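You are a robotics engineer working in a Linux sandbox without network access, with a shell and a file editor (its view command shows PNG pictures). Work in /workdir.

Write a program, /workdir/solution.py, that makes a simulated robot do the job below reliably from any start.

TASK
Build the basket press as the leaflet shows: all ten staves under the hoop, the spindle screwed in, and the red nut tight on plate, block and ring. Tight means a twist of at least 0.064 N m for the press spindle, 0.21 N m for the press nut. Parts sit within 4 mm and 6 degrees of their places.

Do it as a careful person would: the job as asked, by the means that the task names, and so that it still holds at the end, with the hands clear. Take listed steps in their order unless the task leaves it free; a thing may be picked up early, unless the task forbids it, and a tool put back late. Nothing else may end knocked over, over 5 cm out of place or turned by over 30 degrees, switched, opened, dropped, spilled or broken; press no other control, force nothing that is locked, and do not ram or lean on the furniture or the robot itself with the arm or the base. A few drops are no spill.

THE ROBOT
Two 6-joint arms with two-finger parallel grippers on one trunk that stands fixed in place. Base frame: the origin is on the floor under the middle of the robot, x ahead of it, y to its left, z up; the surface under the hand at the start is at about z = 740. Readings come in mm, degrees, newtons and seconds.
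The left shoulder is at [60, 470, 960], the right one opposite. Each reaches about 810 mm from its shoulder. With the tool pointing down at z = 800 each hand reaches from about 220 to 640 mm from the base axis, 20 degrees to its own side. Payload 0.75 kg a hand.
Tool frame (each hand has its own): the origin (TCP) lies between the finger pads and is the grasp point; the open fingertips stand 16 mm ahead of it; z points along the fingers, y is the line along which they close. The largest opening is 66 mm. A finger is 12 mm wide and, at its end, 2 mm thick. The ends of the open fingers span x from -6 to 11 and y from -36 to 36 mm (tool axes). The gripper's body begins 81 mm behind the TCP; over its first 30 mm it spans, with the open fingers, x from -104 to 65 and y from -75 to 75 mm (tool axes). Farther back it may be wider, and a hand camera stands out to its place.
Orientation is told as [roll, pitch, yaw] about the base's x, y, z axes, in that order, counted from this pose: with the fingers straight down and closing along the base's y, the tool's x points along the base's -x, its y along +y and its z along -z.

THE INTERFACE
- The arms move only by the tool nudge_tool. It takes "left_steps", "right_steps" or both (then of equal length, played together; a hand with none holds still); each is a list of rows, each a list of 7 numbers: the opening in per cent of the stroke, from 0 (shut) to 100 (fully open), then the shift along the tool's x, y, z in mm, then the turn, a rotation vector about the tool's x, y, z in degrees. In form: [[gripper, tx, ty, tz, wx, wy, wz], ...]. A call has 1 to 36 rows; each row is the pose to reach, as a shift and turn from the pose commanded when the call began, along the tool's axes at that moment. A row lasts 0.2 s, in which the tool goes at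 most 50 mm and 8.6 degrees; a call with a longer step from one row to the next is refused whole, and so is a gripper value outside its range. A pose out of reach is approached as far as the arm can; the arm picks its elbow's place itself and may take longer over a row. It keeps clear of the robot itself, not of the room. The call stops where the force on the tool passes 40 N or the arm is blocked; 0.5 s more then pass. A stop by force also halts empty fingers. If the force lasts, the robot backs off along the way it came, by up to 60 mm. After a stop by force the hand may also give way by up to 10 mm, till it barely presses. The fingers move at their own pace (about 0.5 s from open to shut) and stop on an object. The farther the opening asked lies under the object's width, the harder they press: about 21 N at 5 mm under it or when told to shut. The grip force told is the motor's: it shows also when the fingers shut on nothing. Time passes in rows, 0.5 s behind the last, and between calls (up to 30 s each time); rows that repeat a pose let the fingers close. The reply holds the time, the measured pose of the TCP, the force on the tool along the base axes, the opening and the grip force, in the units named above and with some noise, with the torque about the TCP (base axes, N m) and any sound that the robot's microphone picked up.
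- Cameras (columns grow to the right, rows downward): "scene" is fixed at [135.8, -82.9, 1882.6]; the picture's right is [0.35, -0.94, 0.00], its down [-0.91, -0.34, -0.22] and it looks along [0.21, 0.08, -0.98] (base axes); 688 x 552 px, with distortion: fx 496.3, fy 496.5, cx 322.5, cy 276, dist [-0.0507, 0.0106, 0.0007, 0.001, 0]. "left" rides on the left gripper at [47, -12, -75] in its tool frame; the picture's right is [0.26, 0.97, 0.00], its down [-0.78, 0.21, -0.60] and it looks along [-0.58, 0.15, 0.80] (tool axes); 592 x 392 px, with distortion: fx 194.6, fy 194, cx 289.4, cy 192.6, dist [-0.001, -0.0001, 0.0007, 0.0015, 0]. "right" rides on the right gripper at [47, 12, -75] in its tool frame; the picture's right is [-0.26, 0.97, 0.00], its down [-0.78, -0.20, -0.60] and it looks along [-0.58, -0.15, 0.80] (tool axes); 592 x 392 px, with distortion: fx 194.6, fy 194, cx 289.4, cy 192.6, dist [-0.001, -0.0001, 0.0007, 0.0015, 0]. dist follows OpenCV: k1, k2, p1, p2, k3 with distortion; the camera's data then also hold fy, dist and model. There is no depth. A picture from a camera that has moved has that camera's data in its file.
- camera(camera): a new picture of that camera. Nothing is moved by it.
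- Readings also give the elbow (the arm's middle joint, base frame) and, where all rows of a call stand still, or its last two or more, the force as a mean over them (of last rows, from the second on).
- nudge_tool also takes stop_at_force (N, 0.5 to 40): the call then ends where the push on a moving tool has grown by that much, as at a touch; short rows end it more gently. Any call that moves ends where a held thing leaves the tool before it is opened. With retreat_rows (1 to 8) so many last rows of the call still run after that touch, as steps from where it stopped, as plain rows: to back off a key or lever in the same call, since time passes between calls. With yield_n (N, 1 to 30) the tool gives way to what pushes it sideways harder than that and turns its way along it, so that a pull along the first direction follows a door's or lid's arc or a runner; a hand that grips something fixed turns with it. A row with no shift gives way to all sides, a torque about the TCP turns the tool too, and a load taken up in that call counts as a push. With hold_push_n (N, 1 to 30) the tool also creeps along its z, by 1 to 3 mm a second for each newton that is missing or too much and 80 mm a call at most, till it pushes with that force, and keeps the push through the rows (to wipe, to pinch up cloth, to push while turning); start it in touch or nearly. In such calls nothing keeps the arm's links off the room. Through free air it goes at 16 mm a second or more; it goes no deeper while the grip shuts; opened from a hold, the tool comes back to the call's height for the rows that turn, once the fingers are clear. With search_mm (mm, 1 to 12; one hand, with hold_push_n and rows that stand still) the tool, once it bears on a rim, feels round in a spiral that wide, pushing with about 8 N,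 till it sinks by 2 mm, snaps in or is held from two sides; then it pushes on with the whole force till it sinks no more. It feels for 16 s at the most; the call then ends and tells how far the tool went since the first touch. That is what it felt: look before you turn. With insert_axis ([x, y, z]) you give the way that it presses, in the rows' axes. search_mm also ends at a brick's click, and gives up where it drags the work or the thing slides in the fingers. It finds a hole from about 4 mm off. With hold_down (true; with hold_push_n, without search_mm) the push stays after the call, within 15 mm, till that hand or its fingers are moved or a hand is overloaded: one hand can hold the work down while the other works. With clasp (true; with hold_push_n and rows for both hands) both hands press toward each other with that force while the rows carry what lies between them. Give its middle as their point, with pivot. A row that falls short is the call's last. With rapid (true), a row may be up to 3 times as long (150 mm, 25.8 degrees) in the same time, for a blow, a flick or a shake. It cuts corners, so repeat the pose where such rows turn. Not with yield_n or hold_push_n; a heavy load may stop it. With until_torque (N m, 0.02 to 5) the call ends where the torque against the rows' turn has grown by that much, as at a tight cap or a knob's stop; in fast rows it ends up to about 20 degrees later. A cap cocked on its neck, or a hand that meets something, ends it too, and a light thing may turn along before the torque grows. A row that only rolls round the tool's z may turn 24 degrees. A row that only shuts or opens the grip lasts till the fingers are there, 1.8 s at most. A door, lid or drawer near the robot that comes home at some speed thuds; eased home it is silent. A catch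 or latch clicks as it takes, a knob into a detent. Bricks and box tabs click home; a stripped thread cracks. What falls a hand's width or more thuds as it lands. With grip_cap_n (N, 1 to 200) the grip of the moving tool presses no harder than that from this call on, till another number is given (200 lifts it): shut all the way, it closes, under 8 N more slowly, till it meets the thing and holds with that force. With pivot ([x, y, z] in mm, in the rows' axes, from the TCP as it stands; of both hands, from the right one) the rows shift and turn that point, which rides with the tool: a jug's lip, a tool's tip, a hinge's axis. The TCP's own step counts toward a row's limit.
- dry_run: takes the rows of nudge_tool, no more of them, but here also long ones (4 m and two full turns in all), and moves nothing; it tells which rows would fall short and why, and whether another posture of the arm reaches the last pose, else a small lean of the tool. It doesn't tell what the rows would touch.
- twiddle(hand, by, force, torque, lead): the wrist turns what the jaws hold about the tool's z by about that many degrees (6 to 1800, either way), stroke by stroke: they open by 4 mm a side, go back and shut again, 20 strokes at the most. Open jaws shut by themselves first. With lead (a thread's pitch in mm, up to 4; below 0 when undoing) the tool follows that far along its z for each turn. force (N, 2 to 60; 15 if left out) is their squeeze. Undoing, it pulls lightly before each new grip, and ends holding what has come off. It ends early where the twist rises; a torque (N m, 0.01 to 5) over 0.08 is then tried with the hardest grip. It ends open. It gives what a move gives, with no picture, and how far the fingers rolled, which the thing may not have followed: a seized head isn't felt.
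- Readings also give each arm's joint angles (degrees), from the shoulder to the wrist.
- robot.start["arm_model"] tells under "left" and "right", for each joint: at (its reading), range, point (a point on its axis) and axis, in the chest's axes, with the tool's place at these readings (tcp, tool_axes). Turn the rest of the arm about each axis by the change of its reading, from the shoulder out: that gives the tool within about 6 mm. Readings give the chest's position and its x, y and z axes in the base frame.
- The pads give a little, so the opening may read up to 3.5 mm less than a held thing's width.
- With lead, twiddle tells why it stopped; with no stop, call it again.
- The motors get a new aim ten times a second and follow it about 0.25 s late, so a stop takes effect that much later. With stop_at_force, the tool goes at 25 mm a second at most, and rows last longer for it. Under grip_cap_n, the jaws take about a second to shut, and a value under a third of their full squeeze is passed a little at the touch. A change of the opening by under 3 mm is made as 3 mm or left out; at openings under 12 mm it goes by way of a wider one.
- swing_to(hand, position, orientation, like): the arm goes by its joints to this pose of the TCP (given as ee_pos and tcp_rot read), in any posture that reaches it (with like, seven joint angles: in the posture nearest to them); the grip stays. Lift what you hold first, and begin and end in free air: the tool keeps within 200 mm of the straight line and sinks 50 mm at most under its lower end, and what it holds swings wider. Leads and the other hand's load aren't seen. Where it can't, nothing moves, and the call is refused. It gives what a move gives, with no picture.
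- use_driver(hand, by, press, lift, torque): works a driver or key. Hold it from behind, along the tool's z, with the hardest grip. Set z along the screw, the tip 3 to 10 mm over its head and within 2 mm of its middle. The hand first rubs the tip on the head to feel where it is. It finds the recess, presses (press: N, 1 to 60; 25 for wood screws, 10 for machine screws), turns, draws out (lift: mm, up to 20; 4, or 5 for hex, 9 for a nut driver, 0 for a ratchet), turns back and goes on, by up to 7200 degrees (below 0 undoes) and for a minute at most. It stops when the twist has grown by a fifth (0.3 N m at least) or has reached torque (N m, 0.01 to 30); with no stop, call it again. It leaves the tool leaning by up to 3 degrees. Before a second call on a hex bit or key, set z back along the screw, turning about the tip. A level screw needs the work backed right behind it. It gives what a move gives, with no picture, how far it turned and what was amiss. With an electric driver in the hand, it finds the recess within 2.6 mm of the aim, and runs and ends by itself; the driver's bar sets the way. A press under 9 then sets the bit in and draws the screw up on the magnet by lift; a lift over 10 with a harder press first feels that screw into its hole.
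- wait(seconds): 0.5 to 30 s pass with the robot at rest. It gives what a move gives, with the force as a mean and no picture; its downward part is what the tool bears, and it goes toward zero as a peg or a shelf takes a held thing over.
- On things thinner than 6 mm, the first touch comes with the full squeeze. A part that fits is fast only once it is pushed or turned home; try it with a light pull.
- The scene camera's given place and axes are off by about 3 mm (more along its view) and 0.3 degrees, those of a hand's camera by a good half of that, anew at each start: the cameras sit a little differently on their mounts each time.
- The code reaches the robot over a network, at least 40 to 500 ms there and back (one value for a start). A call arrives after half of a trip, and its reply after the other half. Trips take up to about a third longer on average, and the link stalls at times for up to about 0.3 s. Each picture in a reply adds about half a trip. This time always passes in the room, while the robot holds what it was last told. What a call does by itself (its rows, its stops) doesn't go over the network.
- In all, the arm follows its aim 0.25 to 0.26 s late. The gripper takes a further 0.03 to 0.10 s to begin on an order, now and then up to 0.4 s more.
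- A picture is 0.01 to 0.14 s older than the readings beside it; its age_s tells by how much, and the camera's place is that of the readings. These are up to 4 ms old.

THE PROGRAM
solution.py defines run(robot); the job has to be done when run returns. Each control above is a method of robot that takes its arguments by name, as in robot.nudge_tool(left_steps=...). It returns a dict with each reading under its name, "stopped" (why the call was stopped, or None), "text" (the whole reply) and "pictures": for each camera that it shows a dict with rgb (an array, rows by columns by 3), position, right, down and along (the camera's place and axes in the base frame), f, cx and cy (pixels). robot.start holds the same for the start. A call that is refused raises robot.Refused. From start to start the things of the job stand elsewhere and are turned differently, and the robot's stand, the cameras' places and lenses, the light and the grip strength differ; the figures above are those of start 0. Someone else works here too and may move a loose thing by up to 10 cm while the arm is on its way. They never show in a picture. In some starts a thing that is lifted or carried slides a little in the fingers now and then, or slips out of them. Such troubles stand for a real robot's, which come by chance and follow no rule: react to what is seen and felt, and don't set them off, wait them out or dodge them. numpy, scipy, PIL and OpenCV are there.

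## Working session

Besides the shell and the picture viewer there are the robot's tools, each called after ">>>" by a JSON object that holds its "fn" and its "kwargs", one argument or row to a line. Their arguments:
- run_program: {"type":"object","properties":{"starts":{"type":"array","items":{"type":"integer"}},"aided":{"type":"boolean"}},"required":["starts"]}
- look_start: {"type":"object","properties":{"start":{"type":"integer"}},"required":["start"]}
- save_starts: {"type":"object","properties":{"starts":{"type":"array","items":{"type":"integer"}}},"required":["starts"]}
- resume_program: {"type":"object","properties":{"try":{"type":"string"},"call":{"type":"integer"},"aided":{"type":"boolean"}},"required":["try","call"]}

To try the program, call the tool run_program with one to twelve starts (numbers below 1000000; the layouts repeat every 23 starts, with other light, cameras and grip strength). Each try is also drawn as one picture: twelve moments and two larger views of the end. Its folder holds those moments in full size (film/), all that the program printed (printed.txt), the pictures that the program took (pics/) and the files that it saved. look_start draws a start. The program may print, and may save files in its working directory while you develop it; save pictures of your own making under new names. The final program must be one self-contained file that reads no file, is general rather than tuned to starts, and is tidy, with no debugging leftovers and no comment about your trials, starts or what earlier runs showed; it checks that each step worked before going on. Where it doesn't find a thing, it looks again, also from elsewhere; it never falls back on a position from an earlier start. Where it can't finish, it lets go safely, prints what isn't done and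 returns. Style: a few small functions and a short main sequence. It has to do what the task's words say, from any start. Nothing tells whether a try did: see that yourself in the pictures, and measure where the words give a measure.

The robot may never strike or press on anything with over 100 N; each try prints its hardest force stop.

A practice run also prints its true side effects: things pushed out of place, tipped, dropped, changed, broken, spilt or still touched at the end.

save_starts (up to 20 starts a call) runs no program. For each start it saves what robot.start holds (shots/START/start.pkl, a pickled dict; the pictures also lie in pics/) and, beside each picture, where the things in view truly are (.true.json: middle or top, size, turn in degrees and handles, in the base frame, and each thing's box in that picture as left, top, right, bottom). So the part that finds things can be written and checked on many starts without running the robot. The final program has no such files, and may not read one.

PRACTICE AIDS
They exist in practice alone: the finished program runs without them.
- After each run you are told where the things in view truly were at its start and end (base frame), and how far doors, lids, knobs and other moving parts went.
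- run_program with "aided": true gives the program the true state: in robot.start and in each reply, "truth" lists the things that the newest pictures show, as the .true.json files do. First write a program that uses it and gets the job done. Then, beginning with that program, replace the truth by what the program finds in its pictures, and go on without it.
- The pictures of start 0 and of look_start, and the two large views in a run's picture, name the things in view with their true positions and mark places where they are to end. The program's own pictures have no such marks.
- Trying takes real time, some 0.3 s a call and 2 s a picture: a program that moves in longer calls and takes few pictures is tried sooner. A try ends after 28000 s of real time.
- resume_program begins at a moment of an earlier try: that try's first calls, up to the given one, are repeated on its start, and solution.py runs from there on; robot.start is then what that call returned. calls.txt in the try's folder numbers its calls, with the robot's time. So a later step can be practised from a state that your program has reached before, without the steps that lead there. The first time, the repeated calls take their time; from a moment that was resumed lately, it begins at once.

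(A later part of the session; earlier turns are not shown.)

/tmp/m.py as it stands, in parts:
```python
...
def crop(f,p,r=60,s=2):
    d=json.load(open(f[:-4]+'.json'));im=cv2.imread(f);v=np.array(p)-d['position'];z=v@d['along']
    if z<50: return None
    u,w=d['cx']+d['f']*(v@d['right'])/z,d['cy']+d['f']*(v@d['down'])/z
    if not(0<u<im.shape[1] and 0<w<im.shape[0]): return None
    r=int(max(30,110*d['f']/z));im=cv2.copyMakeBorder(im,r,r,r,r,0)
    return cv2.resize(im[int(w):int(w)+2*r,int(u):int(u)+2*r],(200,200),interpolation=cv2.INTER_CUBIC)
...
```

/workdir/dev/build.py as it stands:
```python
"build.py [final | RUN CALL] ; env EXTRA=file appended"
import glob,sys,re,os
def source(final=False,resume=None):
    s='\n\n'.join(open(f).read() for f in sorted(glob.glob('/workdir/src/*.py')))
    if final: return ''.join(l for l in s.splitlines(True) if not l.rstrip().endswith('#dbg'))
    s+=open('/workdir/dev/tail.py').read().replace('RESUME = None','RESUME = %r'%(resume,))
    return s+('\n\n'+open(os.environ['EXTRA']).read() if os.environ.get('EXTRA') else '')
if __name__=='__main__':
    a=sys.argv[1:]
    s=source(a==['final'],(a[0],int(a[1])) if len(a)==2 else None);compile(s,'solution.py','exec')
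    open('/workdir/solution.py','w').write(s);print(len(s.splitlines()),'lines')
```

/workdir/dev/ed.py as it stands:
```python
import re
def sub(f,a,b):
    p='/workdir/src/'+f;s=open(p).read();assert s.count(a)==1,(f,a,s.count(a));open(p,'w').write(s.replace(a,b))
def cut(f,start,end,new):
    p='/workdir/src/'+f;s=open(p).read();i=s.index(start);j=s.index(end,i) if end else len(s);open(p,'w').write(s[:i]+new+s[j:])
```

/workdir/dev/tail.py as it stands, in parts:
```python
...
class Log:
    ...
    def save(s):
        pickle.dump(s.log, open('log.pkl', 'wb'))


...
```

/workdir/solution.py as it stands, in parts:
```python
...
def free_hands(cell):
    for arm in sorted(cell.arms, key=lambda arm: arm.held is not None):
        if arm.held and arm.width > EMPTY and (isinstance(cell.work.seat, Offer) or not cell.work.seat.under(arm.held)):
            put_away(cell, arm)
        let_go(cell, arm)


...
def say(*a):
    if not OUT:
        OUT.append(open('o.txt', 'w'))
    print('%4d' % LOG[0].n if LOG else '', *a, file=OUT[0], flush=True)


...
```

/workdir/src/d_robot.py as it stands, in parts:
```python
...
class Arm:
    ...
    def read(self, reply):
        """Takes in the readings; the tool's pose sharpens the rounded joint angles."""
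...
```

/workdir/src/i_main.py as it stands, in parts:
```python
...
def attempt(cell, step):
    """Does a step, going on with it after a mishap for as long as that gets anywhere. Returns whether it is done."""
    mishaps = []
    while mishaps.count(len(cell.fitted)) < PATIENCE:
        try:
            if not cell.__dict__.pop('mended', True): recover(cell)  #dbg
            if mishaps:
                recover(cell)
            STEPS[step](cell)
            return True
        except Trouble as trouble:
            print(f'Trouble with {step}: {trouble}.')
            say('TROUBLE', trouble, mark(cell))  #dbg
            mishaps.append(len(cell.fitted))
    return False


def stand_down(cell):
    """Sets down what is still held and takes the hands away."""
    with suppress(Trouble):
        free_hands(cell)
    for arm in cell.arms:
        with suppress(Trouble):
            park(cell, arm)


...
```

>>> {"fn": "run_program", "kwargs": {
  "starts": [122,123,124,125,126,127,128,129,130,131,132,133]
}}

```text
start 122: the program ran to its end; ended at 1944 s after 1009 calls; force stops 0; side effects: none; picture: runs/059_start122/film.png
truly, at the start (base frame, mm): oak stave middle [493.0, 403.0, 800.0], turned -88.0 degrees; oak stave middle [495.0, 361.0, 800.0], turned -88.0 degrees; oak stave middle [496.0, 319.0, 800.0], turned -88.0 degrees; oak stave middle [497.0, 277.0, 800.0], turned -88.0 degrees; oak stave middle [499.0, 235.0, 800.0], turned -88.0 degrees; oak stave middle [573.0, 405.0, 800.0], turned -88.0 degrees; oak stave middle [575.0, 363.0, 800.0], turned -88.0 degrees; oak stave middle [576.0, 321.0, 800.0], turned -88.0 degrees; oak stave middle [577.0, 279.0, 800.0], turned -88.0 degrees; oak stave middle [579.0, 237.0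, 800.0], turned -88.0 degrees; basket hoop middle [348.0, -131.0, 749.0], turned -174.0 degrees; press plate middle [587.0, -79.0, 784.0], turned 80.0 degrees; pressure block middle [498.0, -213.0, 751.0], turned -59.0 degrees; thrust ring middle [314.0, -266.0, 745.0], turned -2.0 degrees; press spindle middle [640.0, -307.0, 819.0], turned -57.0 degrees; press nut middle [347.0, 124.0, 753.0], turned -109.0 degrees
truly, at the end (base frame, mm): oak stave middle [499.0, 68.0, 832.0], turned -126.0 degrees; oak stave middle [591.0, 1.0, 832.0], turned 54.0 degrees; oak stave middle [592.0, 69.0, 832.0], turned 127.0 degrees; oak stave middle [527.0, 90.0, 832.0], turned -161.0 degrees; oak stave middle [603.0, 35.0, 832.0], turned -90.0 degrees; oak stave middle [562.0, -19.0, 832.0], turned 18.0 degrees; oak stave middle [563.0, 90.0, 832.0], turned 162.0 degrees; oak stave middle [527.0, -20.0, 832.0], turned -18.0 degrees; oak stave middle [488.0, 35.0, 832.0], turned -90.0 degrees; oak stave middle [498.0, 1.0, 832.0], turned -54.0 degrees; basket hoop middle [545.0, 36.0, 876.0], turned -137.0 degrees; press plate middle [544.0, 35.0, 826.0], turned 76.0 degrees; pressure block middle [545.0, 36.0, 881.0], turned 31.0 degrees; thrust ring middle [545.0, 36.0, 897.0], turned 102.0 degrees; press nut middle [545.0, 35.0, 915.0], turned 3.0 degrees; pressure gauge middle [468.0, 520.0, 790.0], turned -90.0 degrees
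The press is built.

start 123: the program ran to its end; ended at 2192 s after 1149 calls; force stops 0; side effects: none; picture: runs/059_start123/film.png
truly, at the start (base frame, mm): oak stave middle [495.0, 265.0, 800.0], turned -83.0 degrees; oak stave middle [500.0, 224.0, 800.0], turned -83.0 degrees; oak stave middle [505.0, 182.0, 800.0], turned -83.0 degrees; oak stave middle [510.0, 140.0, 800.0], turned -83.0 degrees; oak stave middle [515.0, 99.0, 800.0], turned -83.0 degrees; oak stave middle [574.0, 275.0, 800.0], turned -83.0 degrees; oak stave middle [579.0, 233.0, 800.0], turned -83.0 degrees; oak stave middle [584.0, 191.0, 800.0], turned -83.0 degrees; oak stave middle [589.0, 150.0, 800.0], turned -83.0 degrees; oak stave middle [594.0, 108.0, 800.0], turned -83.0 degrees; basket hoop middle [394.0, -242.0, 749.0], turned 88.0 degrees; press plate middle [569.0, -209.0, 784.0], turned -63.0 degrees; pressure block middle [739.0, -337.0, 751.0], turned -97.0 degrees; thrust ring middle [430.0, -423.0, 745.0], turned 3.0 degrees; press spindle middle [559.0, -356.0, 819.0], turned -119.0 degrees; press nut middle [376.0, -95.0, 753.0], turned 8.0 degrees
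truly, at the end (base frame, mm): oak stave middle [499.0, -99.0, 832.0], turned 126.0 degrees; oak stave middle [591.0, -99.0, 832.0], turned -126.0 degrees; oak stave middle [491.0, -65.0, 832.0], turned -90.0 degrees; oak stave middle [527.0, -119.0, 832.0], turned 162.0 degrees; oak stave middle [563.0, -11.0, 832.0], turned -18.0 degrees; oak stave middle [527.0, -10.0, 832.0], turned -162.0 degrees; oak stave middle [603.0, -65.0, 832.0], turned -90.0 degrees; oak stave middle [591.0, -31.0, 832.0], turned -54.0 degrees; oak stave middle [498.0, -31.0, 832.0], turned -126.0 degrees; oak stave middle [563.0, -119.0, 832.0], turned -163.0 degrees; basket hoop middle [545.0, -65.0, 876.0], turned -73.0 degrees; press plate middle [545.0, -65.0, 826.0], turned -49.0 degrees; pressure block middle [545.0, -65.0, 881.0], turned -63.0 degrees; thrust ring middle [545.0, -64.0, 897.0], turned -72.0 degrees; press nut middle [545.0, -65.0, 915.0], turned -66.0 degrees; pressure gauge middle [468.0, 420.0, 790.0], turned -90.0 degrees
The press is built.

start 124: the program ran to its end; ended at 2314 s after 1104 calls; force stops 0; side effects: none; picture: runs/059_start124/film.png
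truly, at the start (base frame, mm): oak stave middle [559.0, 413.0, 800.0], turned -100.0 degrees; oak stave middle [552.0, 371.0, 800.0], turned -100.0 degrees; oak stave middle [544.0, 330.0, 800.0], turned -100.0 degrees; oak stave middle [537.0, 289.0, 800.0], turned -100.0 degrees; oak stave middle [530.0, 247.0, 800.0], turned -100.0 degrees; oak stave middle [638.0, 399.0, 800.0], turned -100.0 degrees; oak stave middle [631.0, 358.0, 800.0], turned -100.0 degrees; oak stave middle [623.0, 316.0, 800.0], turned -100.0 degrees; oak stave middle [616.0, 275.0, 800.0], turned -100.0 degrees; oak stave middle [609.0, 233.0, 800.0], turned -100.0 degrees; basket hoop middle [317.0, -43.0, 749.0], turned 76.0 degrees; press plate middle [577.0, -118.0, 784.0], turned 110.0 degrees; pressure block middle [632.0, -423.0, 751.0], turned 170.0 degrees; thrust ring middle [525.0, -258.0, 745.0], turned 130.0 degrees; press spindle middle [682.0, -234.0, 819.0], turned -102.0 degrees; press nut middle [318.0, 161.0, 753.0], turned -3.0 degrees
truly, at the end (base frame, mm): oak stave middle [599.0, 35.0, 832.0], turned 90.0 degrees; oak stave middle [562.0, 90.0, 832.0], turned -18.0 degrees; oak stave middle [592.0, 2.0, 832.0], turned 54.0 degrees; oak stave middle [591.0, 69.0, 832.0], turned 127.0 degrees; oak stave middle [527.0, 90.0, 832.0], turned -162.0 degrees; oak stave middle [500.0, 67.0, 832.0], turned -126.0 degrees; oak stave middle [563.0, -19.0, 832.0], turned 18.0 degrees; oak stave middle [487.0, 35.0, 832.0], turned -90.0 degrees; oak stave middle [527.0, -19.0, 832.0], turned -18.0 degrees; oak stave middle [498.0, 1.0, 832.0], turned -54.0 degrees; basket hoop middle [544.0, 33.0, 876.0], turned 153.0 degrees; press plate middle [545.0, 35.0, 826.0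], turned -136.0 degrees; pressure block middle [545.0, 35.0, 881.0], turned -100.0 degrees; thrust ring middle [546.0, 36.0, 897.0], turned 69.0 degrees; press nut middle [545.0, 35.0, 915.0], turned -145.0 degrees; fittings board middle [540.0, 520.0, 752.0], turned -90.0 degrees
Trouble with the other five staves: the stave slipped from the fingers.
Trouble with the plate: the plate slipped from the fingers.
The press is built.

start 125: the program ran to its end; ended at 1992 s after 1026 calls; force stops 0; side effects: none; picture: runs/059_start125/film.png
truly, at the start (base frame, mm): oak stave middle [520.0, 456.0, 800.0], turned -104.0 degrees; oak stave middle [509.0, 415.0, 800.0], turned -104.0 degrees; oak stave middle [499.0, 374.0, 800.0], turned -104.0 degrees; oak stave middle [489.0, 333.0, 800.0], turned -104.0 degrees; oak stave middle [479.0, 293.0, 800.0], turned -104.0 degrees; oak stave middle [597.0, 436.0, 800.0], turned -104.0 degrees; oak stave middle [587.0, 395.0, 800.0], turned -104.0 degrees; oak stave middle [577.0, 355.0, 800.0], turned -104.0 degrees; oak stave middle [567.0, 314.0, 800.0], turned -104.0 degrees; oak stave middle [557.0, 273.0, 800.0], turned -104.0 degrees; basket hoop middle [433.0, -112.0, 749.0], turned -7.0 degrees; press plate middle [603.0, -6.0, 784.0], turned 117.0 degrees; pressure block middle [630.0, -131.0, 751.0], turned -19.0 degrees; thrust ring middle [620.0, -286.0, 745.0], turned -144.0 degrees; press spindle middle [525.0, -249.0, 819.0], turned -103.0 degrees; press nut middle [308.0, 137.0, 753.0], turned -170.0 degrees
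truly, at the end (base frame, mm): oak stave middle [602.0, 136.0, 832.0], turned -90.0 degrees; oak stave middle [563.0, 81.0, 832.0], turned 18.0 degrees; oak stave middle [487.0, 135.0, 832.0], turned 89.0 degrees; oak stave middle [499.0, 101.0, 832.0], turned -54.0 degrees; oak stave middle [527.0, 80.0, 832.0], turned 162.0 degrees; oak stave middle [498.0, 169.0, 832.0], turned 54.0 degrees; oak stave middle [563.0, 190.0, 832.0], turned -18.0 degrees; oak stave middle [591.0, 101.0, 832.0], turned -126.0 degrees; oak stave middle [527.0, 190.0, 832.0], turned 18.0 degrees; oak stave middle [592.0, 169.0, 832.0], turned 126.0 degrees; basket hoop middle [543.0, 136.0, 876.0], turned -49.0 degrees; press plate middle [544.0, 135.0, 826.0], turned 85.0 degrees; pressure block middle [545.0, 135.0, 881.0], turned -33.0 degrees; thrust ring middle [544.0, 135.0, 897.0], turned -22.0 degrees; press spindle middle [545.0, 135.0, 845.0], turned -174.0 degrees; press nut middle [545.0, 135.0, 915.0], turned 60.0 degrees
Trouble with the other five staves: the stave is not in its place.
The press is built.

start 126: the program ran to its end; ended at 2298 s after 1205 calls; force stops 0; side effects: none; picture: runs/059_start126/film.png
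truly, at the start (base frame, mm): oak stave middle [530.0, 280.0, 800.0], turned -92.0 degrees; oak stave middle [528.0, 238.0, 800.0], turned -92.0 degrees; oak stave middle [526.0, 196.0, 800.0], turned -92.0 degrees; oak stave middle [525.0, 154.0, 800.0], turned -92.0 degrees; oak stave middle [523.0, 112.0, 800.0], turned -92.0 degrees; oak stave middle [610.0, 277.0, 800.0], turned -92.0 degrees; oak stave middle [608.0, 235.0, 800.0], turned -92.0 degrees; oak stave middle [606.0, 193.0, 800.0], turned -92.0 degrees; oak stave middle [605.0, 151.0, 800.0], turned -92.0 degrees; oak stave middle [603.0, 109.0, 800.0], turned -92.0 degrees; basket hoop middle [320.0, -204.0, 749.0], turned -96.0 degrees; press plate middle [625.0, -204.0, 784.0], turned -12.0 degrees; pressure block middle [468.0, -286.0, 751.0], turned 175.0 degrees; thrust ring middle [520.0, -404.0, 745.0], turned 92.0 degrees; press nut middle [406.0, 108.0, 753.0], turned -10.0 degrees; pressure gauge middle [468.0, 420.0, 790.0], turned -90.0 degrees
truly, at the end (base frame, mm): oak stave middle [487.0, -65.0, 832.0], turned 89.0 degrees; oak stave middle [603.0, -65.0, 832.0], turned -90.0 degrees; oak stave middle [563.0, -120.0, 832.0], turned -162.0 degrees; oak stave middle [563.0, -11.0, 832.0], turned -18.0 degrees; oak stave middle [527.0, -120.0, 832.0], turned 162.0 degrees; oak stave middle [592.0, -31.0, 832.0], turned -54.0 degrees; oak stave middle [528.0, -13.0, 832.0], turned -162.0 degrees; oak stave middle [591.0, -99.0, 832.0], turned -126.0 degrees; oak stave middle [499.0, -31.0, 832.0], turned -127.0 degrees; basket hoop middle [546.0, -67.0, 876.0], turned 89.0 degrees; press plate middle [545.0, -64.0, 826.0], turned 2.0 degrees; pressure block middle [545.0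, -65.0, 881.0], turned -51.0 degrees; thrust ring middle [545.0, -64.0, 897.0], turned 13.0 degrees; press nut middle [545.0, -65.0, 915.0], turned -73.0 degrees; pressure gauge middle [468.0, 420.0, 790.0], turned -90.0 degrees; sight glass middle [545.0, 420.0, 787.0], turned -90.0 degrees
The press is built.

start 127: the program ran to its end; ended at 1985 s after 1058 calls; force stops 0; side effects: none; picture: runs/059_start127/film.png
truly, at the start (base frame, mm): oak stave middle [484.0, 328.0, 800.0], turned -89.0 degrees; oak stave middle [485.0, 286.0, 800.0], turned -89.0 degrees; oak stave middle [486.0, 244.0, 800.0], turned -89.0 degrees; oak stave middle [487.0, 202.0, 800.0], turned -89.0 degrees; oak stave middle [488.0, 160.0, 800.0], turned -89.0 degrees; oak stave middle [564.0, 330.0, 800.0], turned -89.0 degrees; oak stave middle [565.0, 288.0, 800.0], turned -89.0 degrees; oak stave middle [566.0, 246.0, 800.0], turned -89.0 degrees; oak stave middle [567.0, 204.0, 800.0], turned -89.0 degrees; oak stave middle [568.0, 162.0, 800.0], turned -89.0 degrees; basket hoop middle [320.0, -114.0, 749.0], turned -176.0 degrees; press plate middle [552.0, -146.0, 784.0], turned 179.0 degrees; pressure block middle [688.0, -343.0, 751.0], turned -124.0 degrees; thrust ring middle [541.0, -275.0, 745.0], turned 160.0 degrees; press nut middle [368.0, 256.0, 753.0], turned 110.0 degrees; stave holder middle [526.0, 245.0, 754.0], turned -89.0 degrees
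truly, at the end (base frame, mm): oak stave middle [499.0, 19.0, 832.0], turned -126.0 degrees; oak stave middle [603.0, -15.0, 832.0], turned 90.0 degrees; oak stave middle [563.0, 39.0, 832.0], turned 162.0 degrees; oak stave middle [528.0, -70.0, 832.0], turned -18.0 degrees; oak stave middle [499.0, -49.0, 832.0], turned -54.0 degrees; oak stave middle [487.0, -15.0, 832.0], turned 90.0 degrees; oak stave middle [528.0, 40.0, 832.0], turned 18.0 degrees; oak stave middle [562.0, -70.0, 832.0], turned -162.0 degrees; oak stave middle [592.0, 19.0, 832.0], turned -54.0 degrees; oak stave middle [591.0, -49.0, 832.0], turned -126.0 degrees; basket hoop middle [545.0, -14.0, 876.0], turned 50.0 degrees; press plate middle [545.0, -14.0, 826.0], turned 164.0 degrees; pressure block middle [544.0, -15.0, 881.0], turned -111.0 degrees; thrust ring middle [545.0, -15.0, 897.0], turned -112.0 degrees; press spindle middle [545.0, -15.0, 845.0], turned 143.0 degrees; press nut middle [545.0, -15.0, 915.0], turned 14.0 degrees
The press is built.

start 128: the program ran to its end; ended at 1995 s after 1040 calls; force stops 0; side effects: none; picture: runs/059_start128/film.png
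truly, at the start (base frame, mm): oak stave middle [544.0, 390.0, 800.0], turned -98.0 degrees; oak stave middle [538.0, 348.0, 800.0], turned -98.0 degrees; oak stave middle [533.0, 306.0, 800.0], turned -98.0 degrees; oak stave middle [527.0, 265.0, 800.0], turned -98.0 degrees; oak stave middle [522.0, 223.0, 800.0], turned -98.0 degrees; oak stave middle [623.0, 379.0, 800.0], turned -98.0 degrees; oak stave middle [618.0, 338.0, 800.0], turned -98.0 degrees; oak stave middle [612.0, 296.0, 800.0], turned -98.0 degrees; oak stave middle [607.0, 254.0, 800.0], turned -98.0 degrees; oak stave middle [601.0, 213.0, 800.0], turned -98.0 degrees; basket hoop middle [396.0, -144.0, 749.0], turned -137.0 degrees; press plate middle [587.0, -142.0, 784.0], turned -71.0 degrees; pressure block middle [730.0, -330.0, 751.0], turned -62.0 degrees; thrust ring middle [409.0, -326.0, 745.0], turned 97.0 degrees; press spindle middle [514.0, -343.0, 819.0], turned -115.0 degrees; press nut middle [402.0, 143.0, 753.0], turned -129.0 degrees
truly, at the end (base frame, mm): oak stave middle [562.0, 87.0, 832.0], turned 162.0 degrees; oak stave middle [591.0, 69.0, 832.0], turned 126.0 degrees; oak stave middle [528.0, 88.0, 832.0], turned -162.0 degrees; oak stave middle [501.0, 67.0, 832.0], turned -126.0 degrees; oak stave middle [603.0, 35.0, 832.0], turned -89.0 degrees; oak stave middle [563.0, -19.0, 832.0], turned -162.0 degrees; oak stave middle [592.0, 1.0, 832.0], turned -126.0 degrees; oak stave middle [487.0, 35.0, 832.0], turned -90.0 degrees; oak stave middle [527.0, -20.0, 832.0], turned -18.0 degrees; oak stave middle [498.0, 1.0, 832.0], turned -54.0 degrees; basket hoop middle [545.0, 35.0, 876.0], turned -40.0 degrees; press plate middle [544.0, 35.0, 826.0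], turned -111.0 degrees; pressure block middle [545.0, 35.0, 881.0], turned -31.0 degrees; thrust ring middle [545.0, 35.0, 897.0], turned 11.0 degrees; press nut middle [545.0, 35.0, 915.0], turned -173.0 degrees; spindle holder middle [509.0, -344.0, 760.0], turned -115.0 degrees
Trouble with the ring: the ring slipped from the fingers.
The press is built.

start 129: the program ran to its end; ended at 1877 s after 1007 calls; force stops 0; side effects: none; picture: runs/059_start129/film.png
truly, at the start (base frame, mm): oak stave middle [537.0, 374.0, 800.0], turned -80.0 degrees; oak stave middle [544.0, 333.0, 800.0], turned -80.0 degrees; oak stave middle [551.0, 292.0, 800.0], turned -80.0 degrees; oak stave middle [559.0, 250.0, 800.0], turned -80.0 degrees; oak stave middle [566.0, 209.0, 800.0], turned -80.0 degrees; oak stave middle [616.0, 388.0, 800.0], turned -80.0 degrees; oak stave middle [623.0, 347.0, 800.0], turned -80.0 degrees; oak stave middle [630.0, 306.0, 800.0], turned -80.0 degrees; oak stave middle [637.0, 264.0, 800.0], turned -80.0 degrees; oak stave middle [645.0, 223.0, 800.0], turned -80.0 degrees; basket hoop middle [514.0, -168.0, 749.0], turned -95.0 degrees; press plate middle [374.0, 71.0, 784.0], turned 126.0 degrees; pressure block middle [712.0, -236.0, 751.0], turned -56.0 degrees; thrust ring middle [399.0, -296.0, 745.0], turned -102.0 degrees; press spindle middle [540.0, -315.0, 819.0], turned -118.0 degrees; press nut middle [342.0, 221.0, 753.0], turned 178.0 degrees
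truly, at the end (base frame, mm): oak stave middle [591.0, 69.0, 832.0], turned 126.0 degrees; oak stave middle [527.0, 89.0, 832.0], turned -162.0 degrees; oak stave middle [563.0, 90.0, 832.0], turned 162.0 degrees; oak stave middle [487.0, 35.0, 832.0], turned -90.0 degrees; oak stave middle [591.0, 1.0, 832.0], turned -126.0 degrees; oak stave middle [498.0, 1.0, 832.0], turned -54.0 degrees; oak stave middle [563.0, -20.0, 832.0], turned -162.0 degrees; oak stave middle [527.0, -20.0, 832.0], turned -18.0 degrees; oak stave middle [499.0, 68.0, 832.0], turned -126.0 degrees; oak stave middle [603.0, 35.0, 832.0], turned -89.0 degrees; basket hoop middle [545.0, 34.0, 876.0], turned -126.0 degrees; press plate middle [545.0, 35.0, 826.0], turned 32.0 degrees; pressure block middle [545.0, 35.0, 881.0], turned -28.0 degrees; thrust ring middle [545.0, 35.0, 897.0], turned 18.0 degrees; press nut middle [545.0, 35.0, 915.0], turned 46.0 degrees; pressure gauge middle [468.0, 520.0, 790.0], turned -90.0 degrees
The press is built.

start 130: the program ran to its end; ended at 2737 s after 1278 calls; force stops 0; side effects: none; picture: runs/059_start130/film.png
truly, at the start (base frame, mm): oak stave middle [583.0, 257.0, 800.0], turned -116.0 degrees; oak stave middle [565.0, 220.0, 800.0], turned -116.0 degrees; oak stave middle [546.0, 182.0, 800.0], turned -116.0 degrees; oak stave middle [527.0, 144.0, 800.0], turned -116.0 degrees; oak stave middle [509.0, 107.0, 800.0], turned -116.0 degrees; oak stave middle [655.0, 222.0, 800.0], turned -116.0 degrees; oak stave middle [636.0, 184.0, 800.0], turned -116.0 degrees; oak stave middle [618.0, 146.0, 800.0], turned -116.0 degrees; oak stave middle [599.0, 109.0, 800.0], turned -116.0 degrees; oak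 stave middle [580.0, 71.0, 800.0], turned -116.0 degrees; basket hoop middle [396.0, -466.0, 749.0], turned -155.0 degrees; press plate middle [372.0, -26.0, 784.0], turned 69.0 degrees; pressure block middle [617.0, -262.0, 751.0], turned -52.0 degrees; thrust ring middle [539.0, -328.0, 745.0], turned -10.0 degrees; press spindle middle [589.0, -407.0, 819.0], turned -77.0 degrees; press nut middle [338.0, 134.0, 753.0], turned -27.0 degrees
truly, at the end (base frame, mm): oak stave middle [562.0, -12.0, 832.0], turned 162.0 degrees; oak stave middle [592.0, -99.0, 832.0], turned 54.0 degrees; oak stave middle [563.0, -119.0, 832.0], turned 18.0 degrees; oak stave middle [589.0, -32.0, 832.0], turned -54.0 degrees; oak stave middle [600.0, -65.0, 832.0], turned -90.0 degrees; oak stave middle [527.0, -120.0, 832.0], turned -18.0 degrees; oak stave middle [498.0, -31.0, 832.0], turned -126.0 degrees; oak stave middle [487.0, -65.0, 832.0], turned -90.0 degrees; oak stave middle [499.0, -99.0, 832.0], turned -54.0 degrees; oak stave middle [527.0, -10.0, 832.0], turned -162.0 degrees; basket hoop middle [544.0, -65.0, 876.0], turned 101.0 degrees; press plate middle [545.0, -65.0, 826.0], turned 88.0 degrees; pressure block middle [545.0, -65.0, 881.0], turned -44.0 degrees; thrust ring middle [545.0, -64.0, 897.0], turned -17.0 degrees; press nut middle [545.0, -65.0, 915.0], turned -101.0 degrees; pressure gauge middle [468.0, 420.0, 790.0], turned -90.0 degrees
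Trouble with the other five staves: the stave is not in its place.
Trouble with the block: the block is not where it was.
Trouble with the ring: the ring slipped from the fingers.
The press is built.

start 131: the program ran to its end; ended at 2605 s after 1386 calls; force stops 0; side effects: none; picture: runs/059_start131/film.png
truly, at the start (base frame, mm): oak stave middle [531.0, 294.0, 800.0], turned -84.0 degrees; oak stave middle [536.0, 252.0, 800.0], turned -84.0 degrees; oak stave middle [541.0, 210.0, 800.0], turned -84.0 degrees; oak stave middle [545.0, 168.0, 800.0], turned -84.0 degrees; oak stave middle [550.0, 127.0, 800.0], turned -84.0 degrees; oak stave middle [611.0, 302.0, 800.0], turned -84.0 degrees; oak stave middle [615.0, 261.0, 800.0], turned -84.0 degrees; oak stave middle [620.0, 219.0, 800.0], turned -84.0 degrees; oak stave middle [625.0, 177.0, 800.0], turned -84.0 degrees; oak stave middle [629.0, 136.0, 800.0], turned -84.0 degrees; basket hoop middle [349.0, -101.0, 749.0], turned -95.0 degrees; press plate middle [594.0, -206.0, 784.0], turned -31.0 degrees; pressure block middle [392.0, -308.0, 751.0], turned 25.0 degrees; thrust ring middle [691.0, -361.0, 745.0], turned 154.0 degrees; press spindle middle [590.0, -391.0, 819.0], turned -75.0 degrees; press nut middle [311.0, 94.0, 753.0], turned -74.0 degrees
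truly, at the end (base frame, mm): oak stave middle [577.0, 40.0, 832.0], turned -162.0 degrees; oak stave middle [649.0, -15.0, 832.0], turned -90.0 degrees; oak stave middle [639.0, 18.0, 832.0], turned -54.0 degrees; oak stave middle [578.0, -70.0, 832.0], turned -18.0 degrees; oak stave middle [642.0, -48.0, 832.0], turned -126.0 degrees; oak stave middle [549.0, 19.0, 832.0], turned -126.0 degrees; oak stave middle [613.0, 40.0, 832.0], turned -18.0 degrees; oak stave middle [612.0, -69.0, 832.0], turned -162.0 degrees; oak stave middle [537.0, -15.0, 832.0], turned -90.0 degrees; oak stave middle [551.0, -47.0, 832.0], turned -54.0 degrees; basket hoop middle [595.0, -16.0, 876.0], turned 168.0 degrees; press plate middle [594.0, -15.0, 826.0], turned 24.0 degrees; pressure block middle [595.0, -15.0, 881.0], turned 147.0 degrees; thrust ring middle [595.0, -15.0, 897.0], turned -151.0 degrees; press spindle middle [595.0, -15.0, 845.0], turned -21.0 degrees; press nut middle [595.0, -15.0, 915.0], turned 21.0 degrees
Trouble with starting the spindle: the spindle slipped from the fingers.
The press is built.

start 132: the program ran to its end; ended at 2267 s after 1008 calls; force stops 0; side effects: none; picture: runs/059_start132/film.png
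truly, at the start (base frame, mm): oak stave middle [504.0, 369.0, 800.0], turned -71.0 degrees; oak stave middle [518.0, 329.0, 800.0], turned -71.0 degrees; oak stave middle [532.0, 290.0, 800.0], turned -71.0 degrees; oak stave middle [545.0, 250.0, 800.0], turned -71.0 degrees; oak stave middle [559.0, 210.0, 800.0], turned -71.0 degrees; oak stave middle [580.0, 395.0, 800.0], turned -71.0 degrees; oak stave middle [594.0, 355.0, 800.0], turned -71.0 degrees; oak stave middle [607.0, 315.0, 800.0], turned -71.0 degrees; oak stave middle [621.0, 276.0, 800.0], turned -71.0 degrees; oak stave middle [635.0, 236.0, 800.0], turned -71.0 degrees; basket hoop middle [332.0, 24.0, 749.0], turned -152.0 degrees; press plate middle [533.0, -107.0, 784.0], turned -85.0 degrees; pressure block middle [697.0, -230.0, 751.0], turned 161.0 degrees; thrust ring middle [385.0, -218.0, 745.0], turned 172.0 degrees; press spindle middle [593.0, -274.0, 819.0], turned -69.0 degrees; press nut middle [276.0, 287.0, 753.0], turned 157.0 degrees
truly, at the end (base frame, mm): oak stave middle [563.0, 140.0, 832.0], turned 162.0 degrees; oak stave middle [592.0, 119.0, 832.0], turned 126.0 degrees; oak stave middle [488.0, 85.0, 832.0], turned -90.0 degrees; oak stave middle [527.0, 140.0, 832.0], turned 18.0 degrees; oak stave middle [499.0, 119.0, 832.0], turned -126.0 degrees; oak stave middle [499.0, 52.0, 832.0], turned -54.0 degrees; oak stave middle [527.0, 30.0, 832.0], turned -19.0 degrees; oak stave middle [592.0, 51.0, 832.0], turned -126.0 degrees; oak stave middle [603.0, 85.0, 832.0], turned -90.0 degrees; oak stave middle [563.0, 31.0, 832.0], turned -161.0 degrees; basket hoop middle [545.0, 86.0, 876.0], turned -21.0 degrees; press plate middle [545.0, 86.0, 826.0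], turned -41.0 degrees; pressure block middle [545.0, 86.0, 881.0], turned 161.0 degrees; thrust ring middle [545.0, 86.0, 897.0], turned -88.0 degrees; press spindle middle [545.0, 85.0, 845.0], turned 165.0 degrees; press nut middle [545.0, 85.0, 915.0], turned 35.0 degrees
The press is built.

start 133: the program ran to its end; ended at 2297 s after 1017 calls; force stops 0; side effects: none; picture: runs/059_start133/film.png
truly, at the start (base frame, mm): oak stave middle [522.0, 377.0, 800.0], turned -109.0 degrees; oak stave middle [508.0, 338.0, 800.0], turned -109.0 degrees; oak stave middle [494.0, 298.0, 800.0], turned -109.0 degrees; oak stave middle [480.0, 258.0, 800.0], turned -109.0 degrees; oak stave middle [467.0, 219.0, 800.0], turned -109.0 degrees; oak stave middle [597.0, 351.0, 800.0], turned -109.0 degrees; oak stave middle [583.0, 311.0, 800.0], turned -109.0 degrees; oak stave middle [570.0, 272.0, 800.0], turned -109.0 degrees; oak stave middle [556.0, 232.0, 800.0], turned -109.0 degrees; oak stave middle [542.0, 192.0, 800.0], turned -109.0 degrees; basket hoop middle [471.0, -174.0, 749.0], turned -102.0 degrees; press plate middle [628.0, -88.0, 784.0], turned -112.0 degrees; pressure block middle [651.0, -329.0, 751.0], turned -165.0 degrees; thrust ring middle [386.0, -343.0, 745.0], turned -66.0 degrees; press spindle middle [549.0, -338.0, 819.0], turned -104.0 degrees; press nut middle [369.0, 7.0, 753.0], turned 180.0 degrees
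truly, at the end (base frame, mm): oak stave middle [501.0, 67.0, 832.0], turned -126.0 degrees; oak stave middle [527.0, -20.0, 832.0], turned 162.0 degrees; oak stave middle [589.0, 67.0, 832.0], turned 126.0 degrees; oak stave middle [527.0, 90.0, 832.0], turned -162.0 degrees; oak stave middle [599.0, 35.0, 832.0], turned -90.0 degrees; oak stave middle [591.0, 1.0, 832.0], turned -126.0 degrees; oak stave middle [563.0, -19.0, 832.0], turned 18.0 degrees; oak stave middle [562.0, 87.0, 832.0], turned 162.0 degrees; oak stave middle [487.0, 35.0, 832.0], turned 90.0 degrees; oak stave middle [498.0, 1.0, 832.0], turned 126.0 degrees; basket hoop middle [545.0, 36.0, 876.0], turned -40.0 degrees; press plate middle [545.0, 34.0, 826.0], turned -138.0 degrees; pressure block middle [546.0, 36.0, 881.0], turned -91.0 degrees; thrust ring middle [545.0, 36.0, 897.0], turned -143.0 degrees; press nut middle [545.0, 35.0, 915.0], turned -167.0 degrees; pressure gauge middle [468.0, 520.0, 790.0], turned -90.0 degrees
The press is built.
```

```bash
cd /workdir && python3 - <<'E'
from PIL import Image
import glob
W=Image.new('RGB',(592*3,392*2))
for r,run in enumerate(['057_start114','059_start126']):
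    fs=sorted(glob.glob(f'runs/{run}/pics/*.png'),key=lambda f:int(f.split('/')[-1].split('_')[0]))
    import re
    o=open(f'runs/{run}/o.txt').read()
    right=[f for f in fs if 'right' in f]; left=[f for f in fs if 'left' in f]
    pick=[fs[-1],right[-1],left[-1]] 
    print(pick)
    for i,f in enumerate(pick): W.paste(Image.open(f).convert('RGB').crop((0,0,592,392)),(592*i,392*r))
W.save('view/a.png')
E
grep -h "placed" runs/059_start126/o.txt | head -12; grep -h -B1 -A3 "the last look" runs/059_start126/o.txt runs/057_start114/o.txt
```

```text
['runs/057_start114/pics/1103_left.png', 'runs/057_start114/pics/959_right.png', 'runs/057_start114/pics/1103_left.png']
['runs/059_start126/pics/1264_right.png', 'runs/059_start126/pics/1264_right.png', 'runs/059_start126/pics/1108_left.png']
  90   placed [-0.2 -0.2 -0.   0.2 -0.3 -0.1] 
 139   placed [ 0.1 -0.  -1.8 -0.5 -0.1 -0. ] 
 187   placed [-0.3 -0.1 -1.5 -0.4 -0.1  0.1] 
 220   placed [-0.2  0.  -0.   1.3  0.1 -0. ] 
 263   placed [-0.  -0.   0.   0.1  0.  -0.2] 
 300   placed [-0.   0.1 -0.   0.2 -0.  -0.3] 
 346   placed [-0.  -0.3 -0.9  0.4  0.1 -0.2] 
 388   placed [-0.1  0.1 -0.  -1.  -0.1  0.3] 
 430   placed [-0.2 -0.2 -0.   0.4 -0.2 -0.3] 
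 469   placed [-0.1  0.  -0.  -0.  -0.1  0.2] 
 513   placed [-0.1  0.  -0.9  0.8  0.  -0.1] 
 554   placed [-0.1  0.  -0.  -0.7 -0.2 -0. ] 
1200   entry 198 height -0.2 
1200 STEP ['the last look'] t=2268 cpu=345
1204     fit base 17 0.64* 0.63 r1204:0.64/381
1204   hoop [  1.2  -1.9 126.2] 
1204 STEP [] t=2289 cpu=348
--
1039   entry 199 height 0.2 
1039 STEP ['the last look'] t=2102 cpu=307
1044     fit base 17 0.67* 0.67 l1044:0.68/414
1044   hoop [ -2.1   0.6 126.3] 
1044 STEP [] t=2123 cpu=311
```

View /workdir/view/a.png

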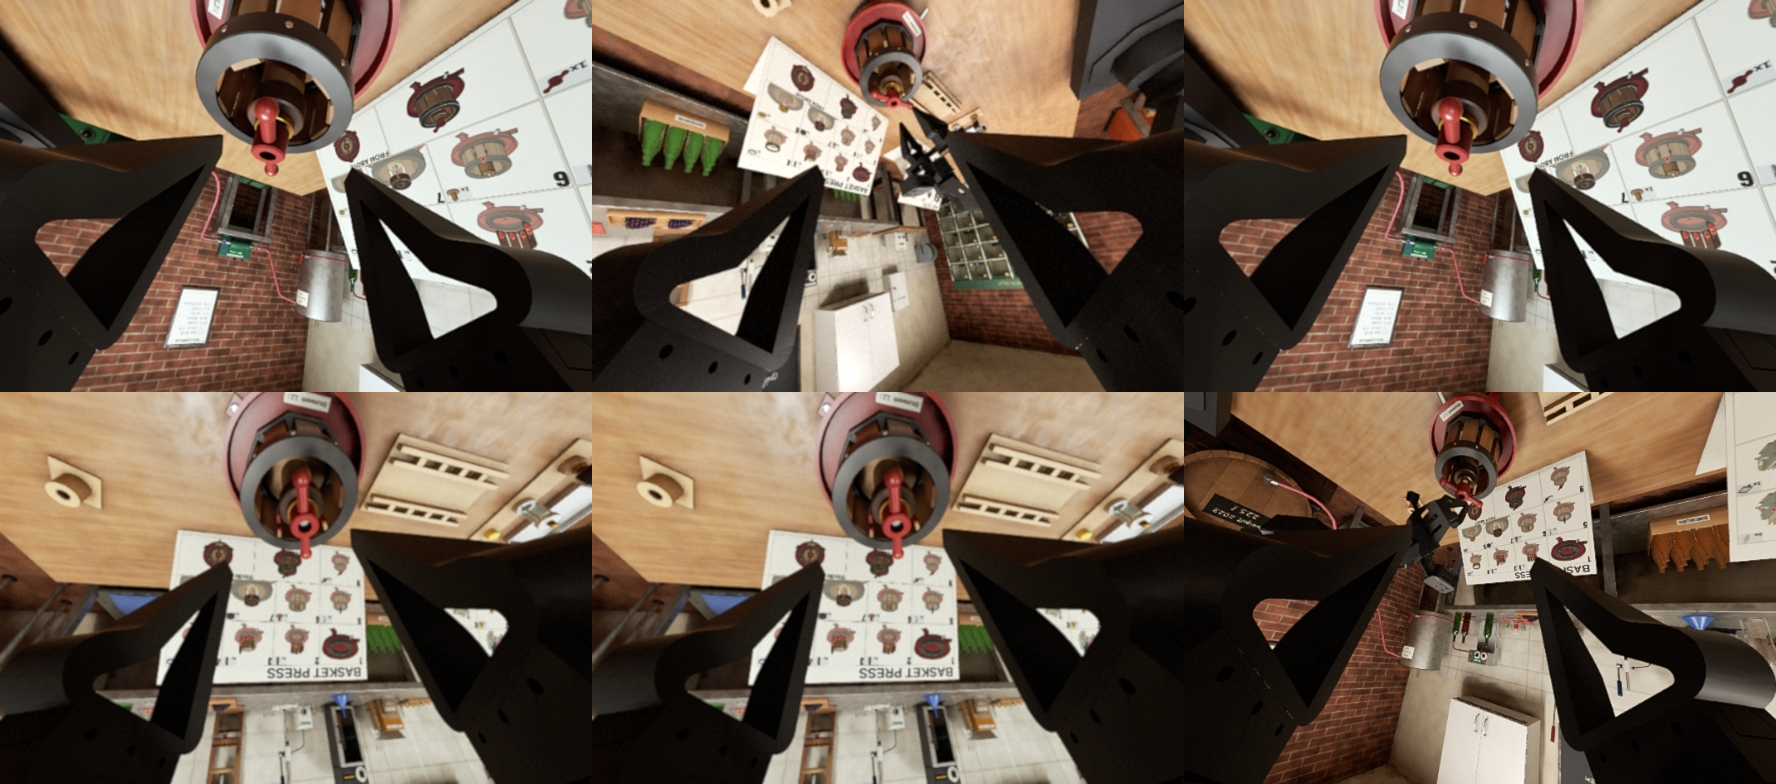

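```bash
cd /workdir && export OMP_NUM_THREADS=1 OPENBLAS_NUM_THREADS=1 && python3 - <<'E'
import sys; sys.path.insert(0,'dev')
from ed import *
sub('i_main.py','''        except Trouble as trouble:
            print(f'Trouble with {step}: {trouble}.')
''','''        except Exception as trouble:              # a calculation without a result is a reason to look again, too
            print(f'Trouble with {step}: {trouble}.')
            isinstance(trouble, Trouble) or say(traceback.format_exc())  #dbg
''')
sub('i_main.py','''    with suppress(Trouble):
        free_hands(cell)
    for arm in cell.arms:
        with suppress(Trouble):
''','''    with suppress(Exception):
        free_hands(cell)
    for arm in cell.arms:
        with suppress(Exception):
''')
E
python3 dev/lint.py; python3 dev/build.py final; grep -n -i -E "dbg|say\(|truth|pickle|open\(|trial|start [0-9]|run [0-9]|earlier" solution.py | cut -c1-150; cat dev/lint.py | head -30; grep -h TROUBLE runs/05[79]_*/o.txt | cut -c6-70 | sort | uniq -c | sort -rn
```

```text
undefined set()
unused {'run'}
unused methods []
2430 lines; over 120: 0
2430 lines
651:        trials = [(view.last.count * share ** 3, view) for view in views if (share := view.fit(things, commit=False))]
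652:        views = [view for _, view in sorted(trials, key=lambda trial: -trial[0])]
1374:    tried.sort(key=lambda trial: -trial[0])
1475:    belief, slack, trials = cell.belief, 24 if thing.kind == 'base' else 8, []
1480:        trials.append((fit_all(views, cell.kit(thing), .55) - .08 * (place[1] is PROPPED), place, belief.x, belief.P))
1481:        if trials[-1][0] > .8:
1483:    for share, place, *state in sorted(trials, key=lambda trial: -trial[0])[:2]:
"undefined and unused global names, long lines in the final build"
import ast,builtins,symtable,sys
sys.path.insert(0,'/workdir/dev')
from build import source
s=source(True);top=symtable.symtable(s,'s','exec')
defined={x.get_name() for x in top.get_symbols() if x.is_assigned() or x.is_imported() or x.is_namespace()}
used=set()
def walk(t):
    for x in t.get_symbols():
        if x.is_referenced() and (x.is_global() or t is top): used.add(x.get_name())
    for c in t.get_children(): walk(c)
walk(top)
print('undefined',used-defined-set(dir(builtins)));print('unused',defined-used)
tree=ast.parse(s);attrs={n.attr for n in ast.walk(tree) if isinstance(n,ast.Attribute)}
print('unused methods',[f.name for c in tree.body if isinstance(c,ast.ClassDef) for f in c.body if isinstance(f,ast.FunctionDef) and f.name not in attrs and not f.name.startswith('__')])
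L=s.splitlines();print(len(L),'lines; over 120:',sum(len(l)>120 for l in L))
      1 TROUBLE the stave slipped from the fingers t=856 cpu=158
      1 TROUBLE the stave is not in its place t=605 cpu=144
      1 TROUBLE the stave is not in its place t=1153 cpu=207
      1 TROUBLE the spindle slipped from the fingers t=1395 cpu=250
      1 TROUBLE the spindle is not in its place t=1415 cpu=209
      1 TROUBLE the spindle has turned in the fingers t=1290 cpu=183
      1 TROUBLE the ring slipped from the fingers t=2206 cpu=350
      1 TROUBLE the ring slipped from the fingers t=1491 cpu=222
      1 TROUBLE the plate slipped from the fingers t=1668 cpu=374
      1 TROUBLE the place for the plate is not where it was t=1834 cpu=27
      1 TROUBLE the nut is not where it was t=1956 cpu=220
      1 TROUBLE the nut is not where it was t=1677 cpu=256
      1 TROUBLE the hoop is not where it was t=1206 cpu=207
      1 TROUBLE the block is not where it was t=2078 cpu=309
      1 TROUBLE the block is not where it was t=2030 cpu=326
      1 TROUBLE stopped in row 1 (right hand): the held thing left the to
      1 TROUBLE neither hand can bring the spindle to its place t=1212 cp
      1 TROUBLE neither hand can bring the spindle to its place t=1193 cp
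      1 TROUBLE neither hand can bring the spindle to its place t=1174 cp
      1 TROUBLE neither hand can bring the spindle to its place t=1155 cp
      1 TROUBLE neither hand can bring the spindle to its place t=1128 cp
```

```bash
cd /workdir && for r in 059_start125 059_start130; do grep -n -B14 -A14 -m1 "TROUBLE the stave is not in its place" runs/$r/o.txt | sed 's/^[0-9]*[-:]//' | cut -c1-150; echo; done
```

```text
 297   down [ 0.8  1.2 11.8] 0.0 [ 5.1 -4.3 -0.6]
 298   down [0.5 1.4 6.5] 0.0 [ 5.8 -3.5 -0.3]
 299   down [1.  1.2 1.3] 2.3 [ 4.5 -3.4  3.9]
 300   down [1.5 0.8 1.3] 4.6 [ 1.9 -2.6  2.5]
 301   down [2.2 0.1 1.2] 6.8 [ 2.4 -1.4  7.7]
 302   down [ 2.3 -0.2  1. ] 8.9 [-4.9  4.5  2.2]
 303   down [ 2.9 -0.7  0.9] 10.8 [-5.9  4.9  5.5]
 304     fit base 8 0.87* l304:0.89/288
 304     fit stave 1 0.44* 0.77* l304:0.90/30
 304   height -1.3 owed 10.8 
 306   leave left [ -9.6 -18.8  45.3]
 308     fit base 8 0.80* l308:0.81/373
 308     guess stave 0.69* 0.77*
 308   placed [-0.  -0.1  5.3  0.3  0.   0.1] 
 308 TROUBLE the stave is not in its place t=605 cpu=144
 313     fit stave 1 0.49* 0.66* l313:0.73/48
 313 POCKET 9 t=624 cpu=161
 313 POCKET 8 t=624 cpu=161
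 313 POCKET 5 t=624 cpu=161
 313 plan stave L1/w10/t10/z95/d0 to seat t=624 cpu=166
 314   approach left [-2.4  8.7 49.2]
 316     fit base 9 0.87* l316:0.88/465
 318     fit base 9 0.85* l318:0.85/525
 323   gripped 8.8 miss [ 0.5  0.5 -0.8] [ 0.4  0.2 -0.2]
 325   leave left [-13.6 -26.2  20.6]
 327     fit stave 1 0.87* l327:0.98/42
 327   in hand [ 0.8 -0.4  0.8  0.  -0.1 -0.3] 
 327   approach left [-10.7 -21.1   4.2]
 330     fit base 8 0.81* l330:0.82/371

 518   down [ 0.8  0.3 12.3] 2.1 [1.7 1.9 1.5]
 519   down [1.1 0.5 7.4] 0.2 [-2.  -2.   0.5]
 520   down [1.1 0.2 1.5] 2.5 [-5.8 -3.4  3.7]
 521   down [2.1 1.4 1.5] 5.1 [-3.  -2.5  6. ]
 522   down [3.4 2.5 1.5] 7.5 [-1.8 -0.5 11.5]
 523   down [4.1 3.4 1.4] 9.9 [-1.7  0.1 14.6]
 524     fit base 8 0.77* r524:0.78/282
 524     fit stave 1 0.40* 0.77* r524:0.90/30
 524   height -1.4 owed 9.9 
 526   leave right [-47.9  11.4   8.7]
 528     fit base 8 0.85* r528:0.87/243
 528     guess stave 0.00* 0.00
 528     fit stave 1 0.00* 0.00 0.00 None
 528   placed [0. 0. 0. 0. 0. 0.] 
 528 TROUBLE the stave is not in its place t=1153 cpu=207
 532     fit stave 1 0.79* r532:0.87/47
 532 POCKET 9 t=1169 cpu=215
 532 POCKET 8 t=1169 cpu=215
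 532 POCKET 7 t=1169 cpu=215
 532 POCKET 5 t=1169 cpu=215
 532 plan stave L5/w28/t30/z105/d0 to [508.4 101.7 749.7] t=1169 cpu=228
 534   approach left [-22.9  10.5  43.2]
 536     fit rack 3 0.81* l536:0.82/342
 538     fit rack 3 0.83* l538:0.84/378
 544   gripped 26.8 miss [0.3 0.1 0.5] [ 0.3 -0.7  0.3]
 545   leave left [ 9.9 11.6 32.6]
 547     fit stave 1 0.92* l547:0.97/79
 547   in hand [ 1.1 -0.2  0.4 -0.5 -0.9  0.5] 
 547   approach left [ 0.  0. 12.]
```

```bash
cd /workdir && python3 dev/build.py
```

```text
2593 lines
```

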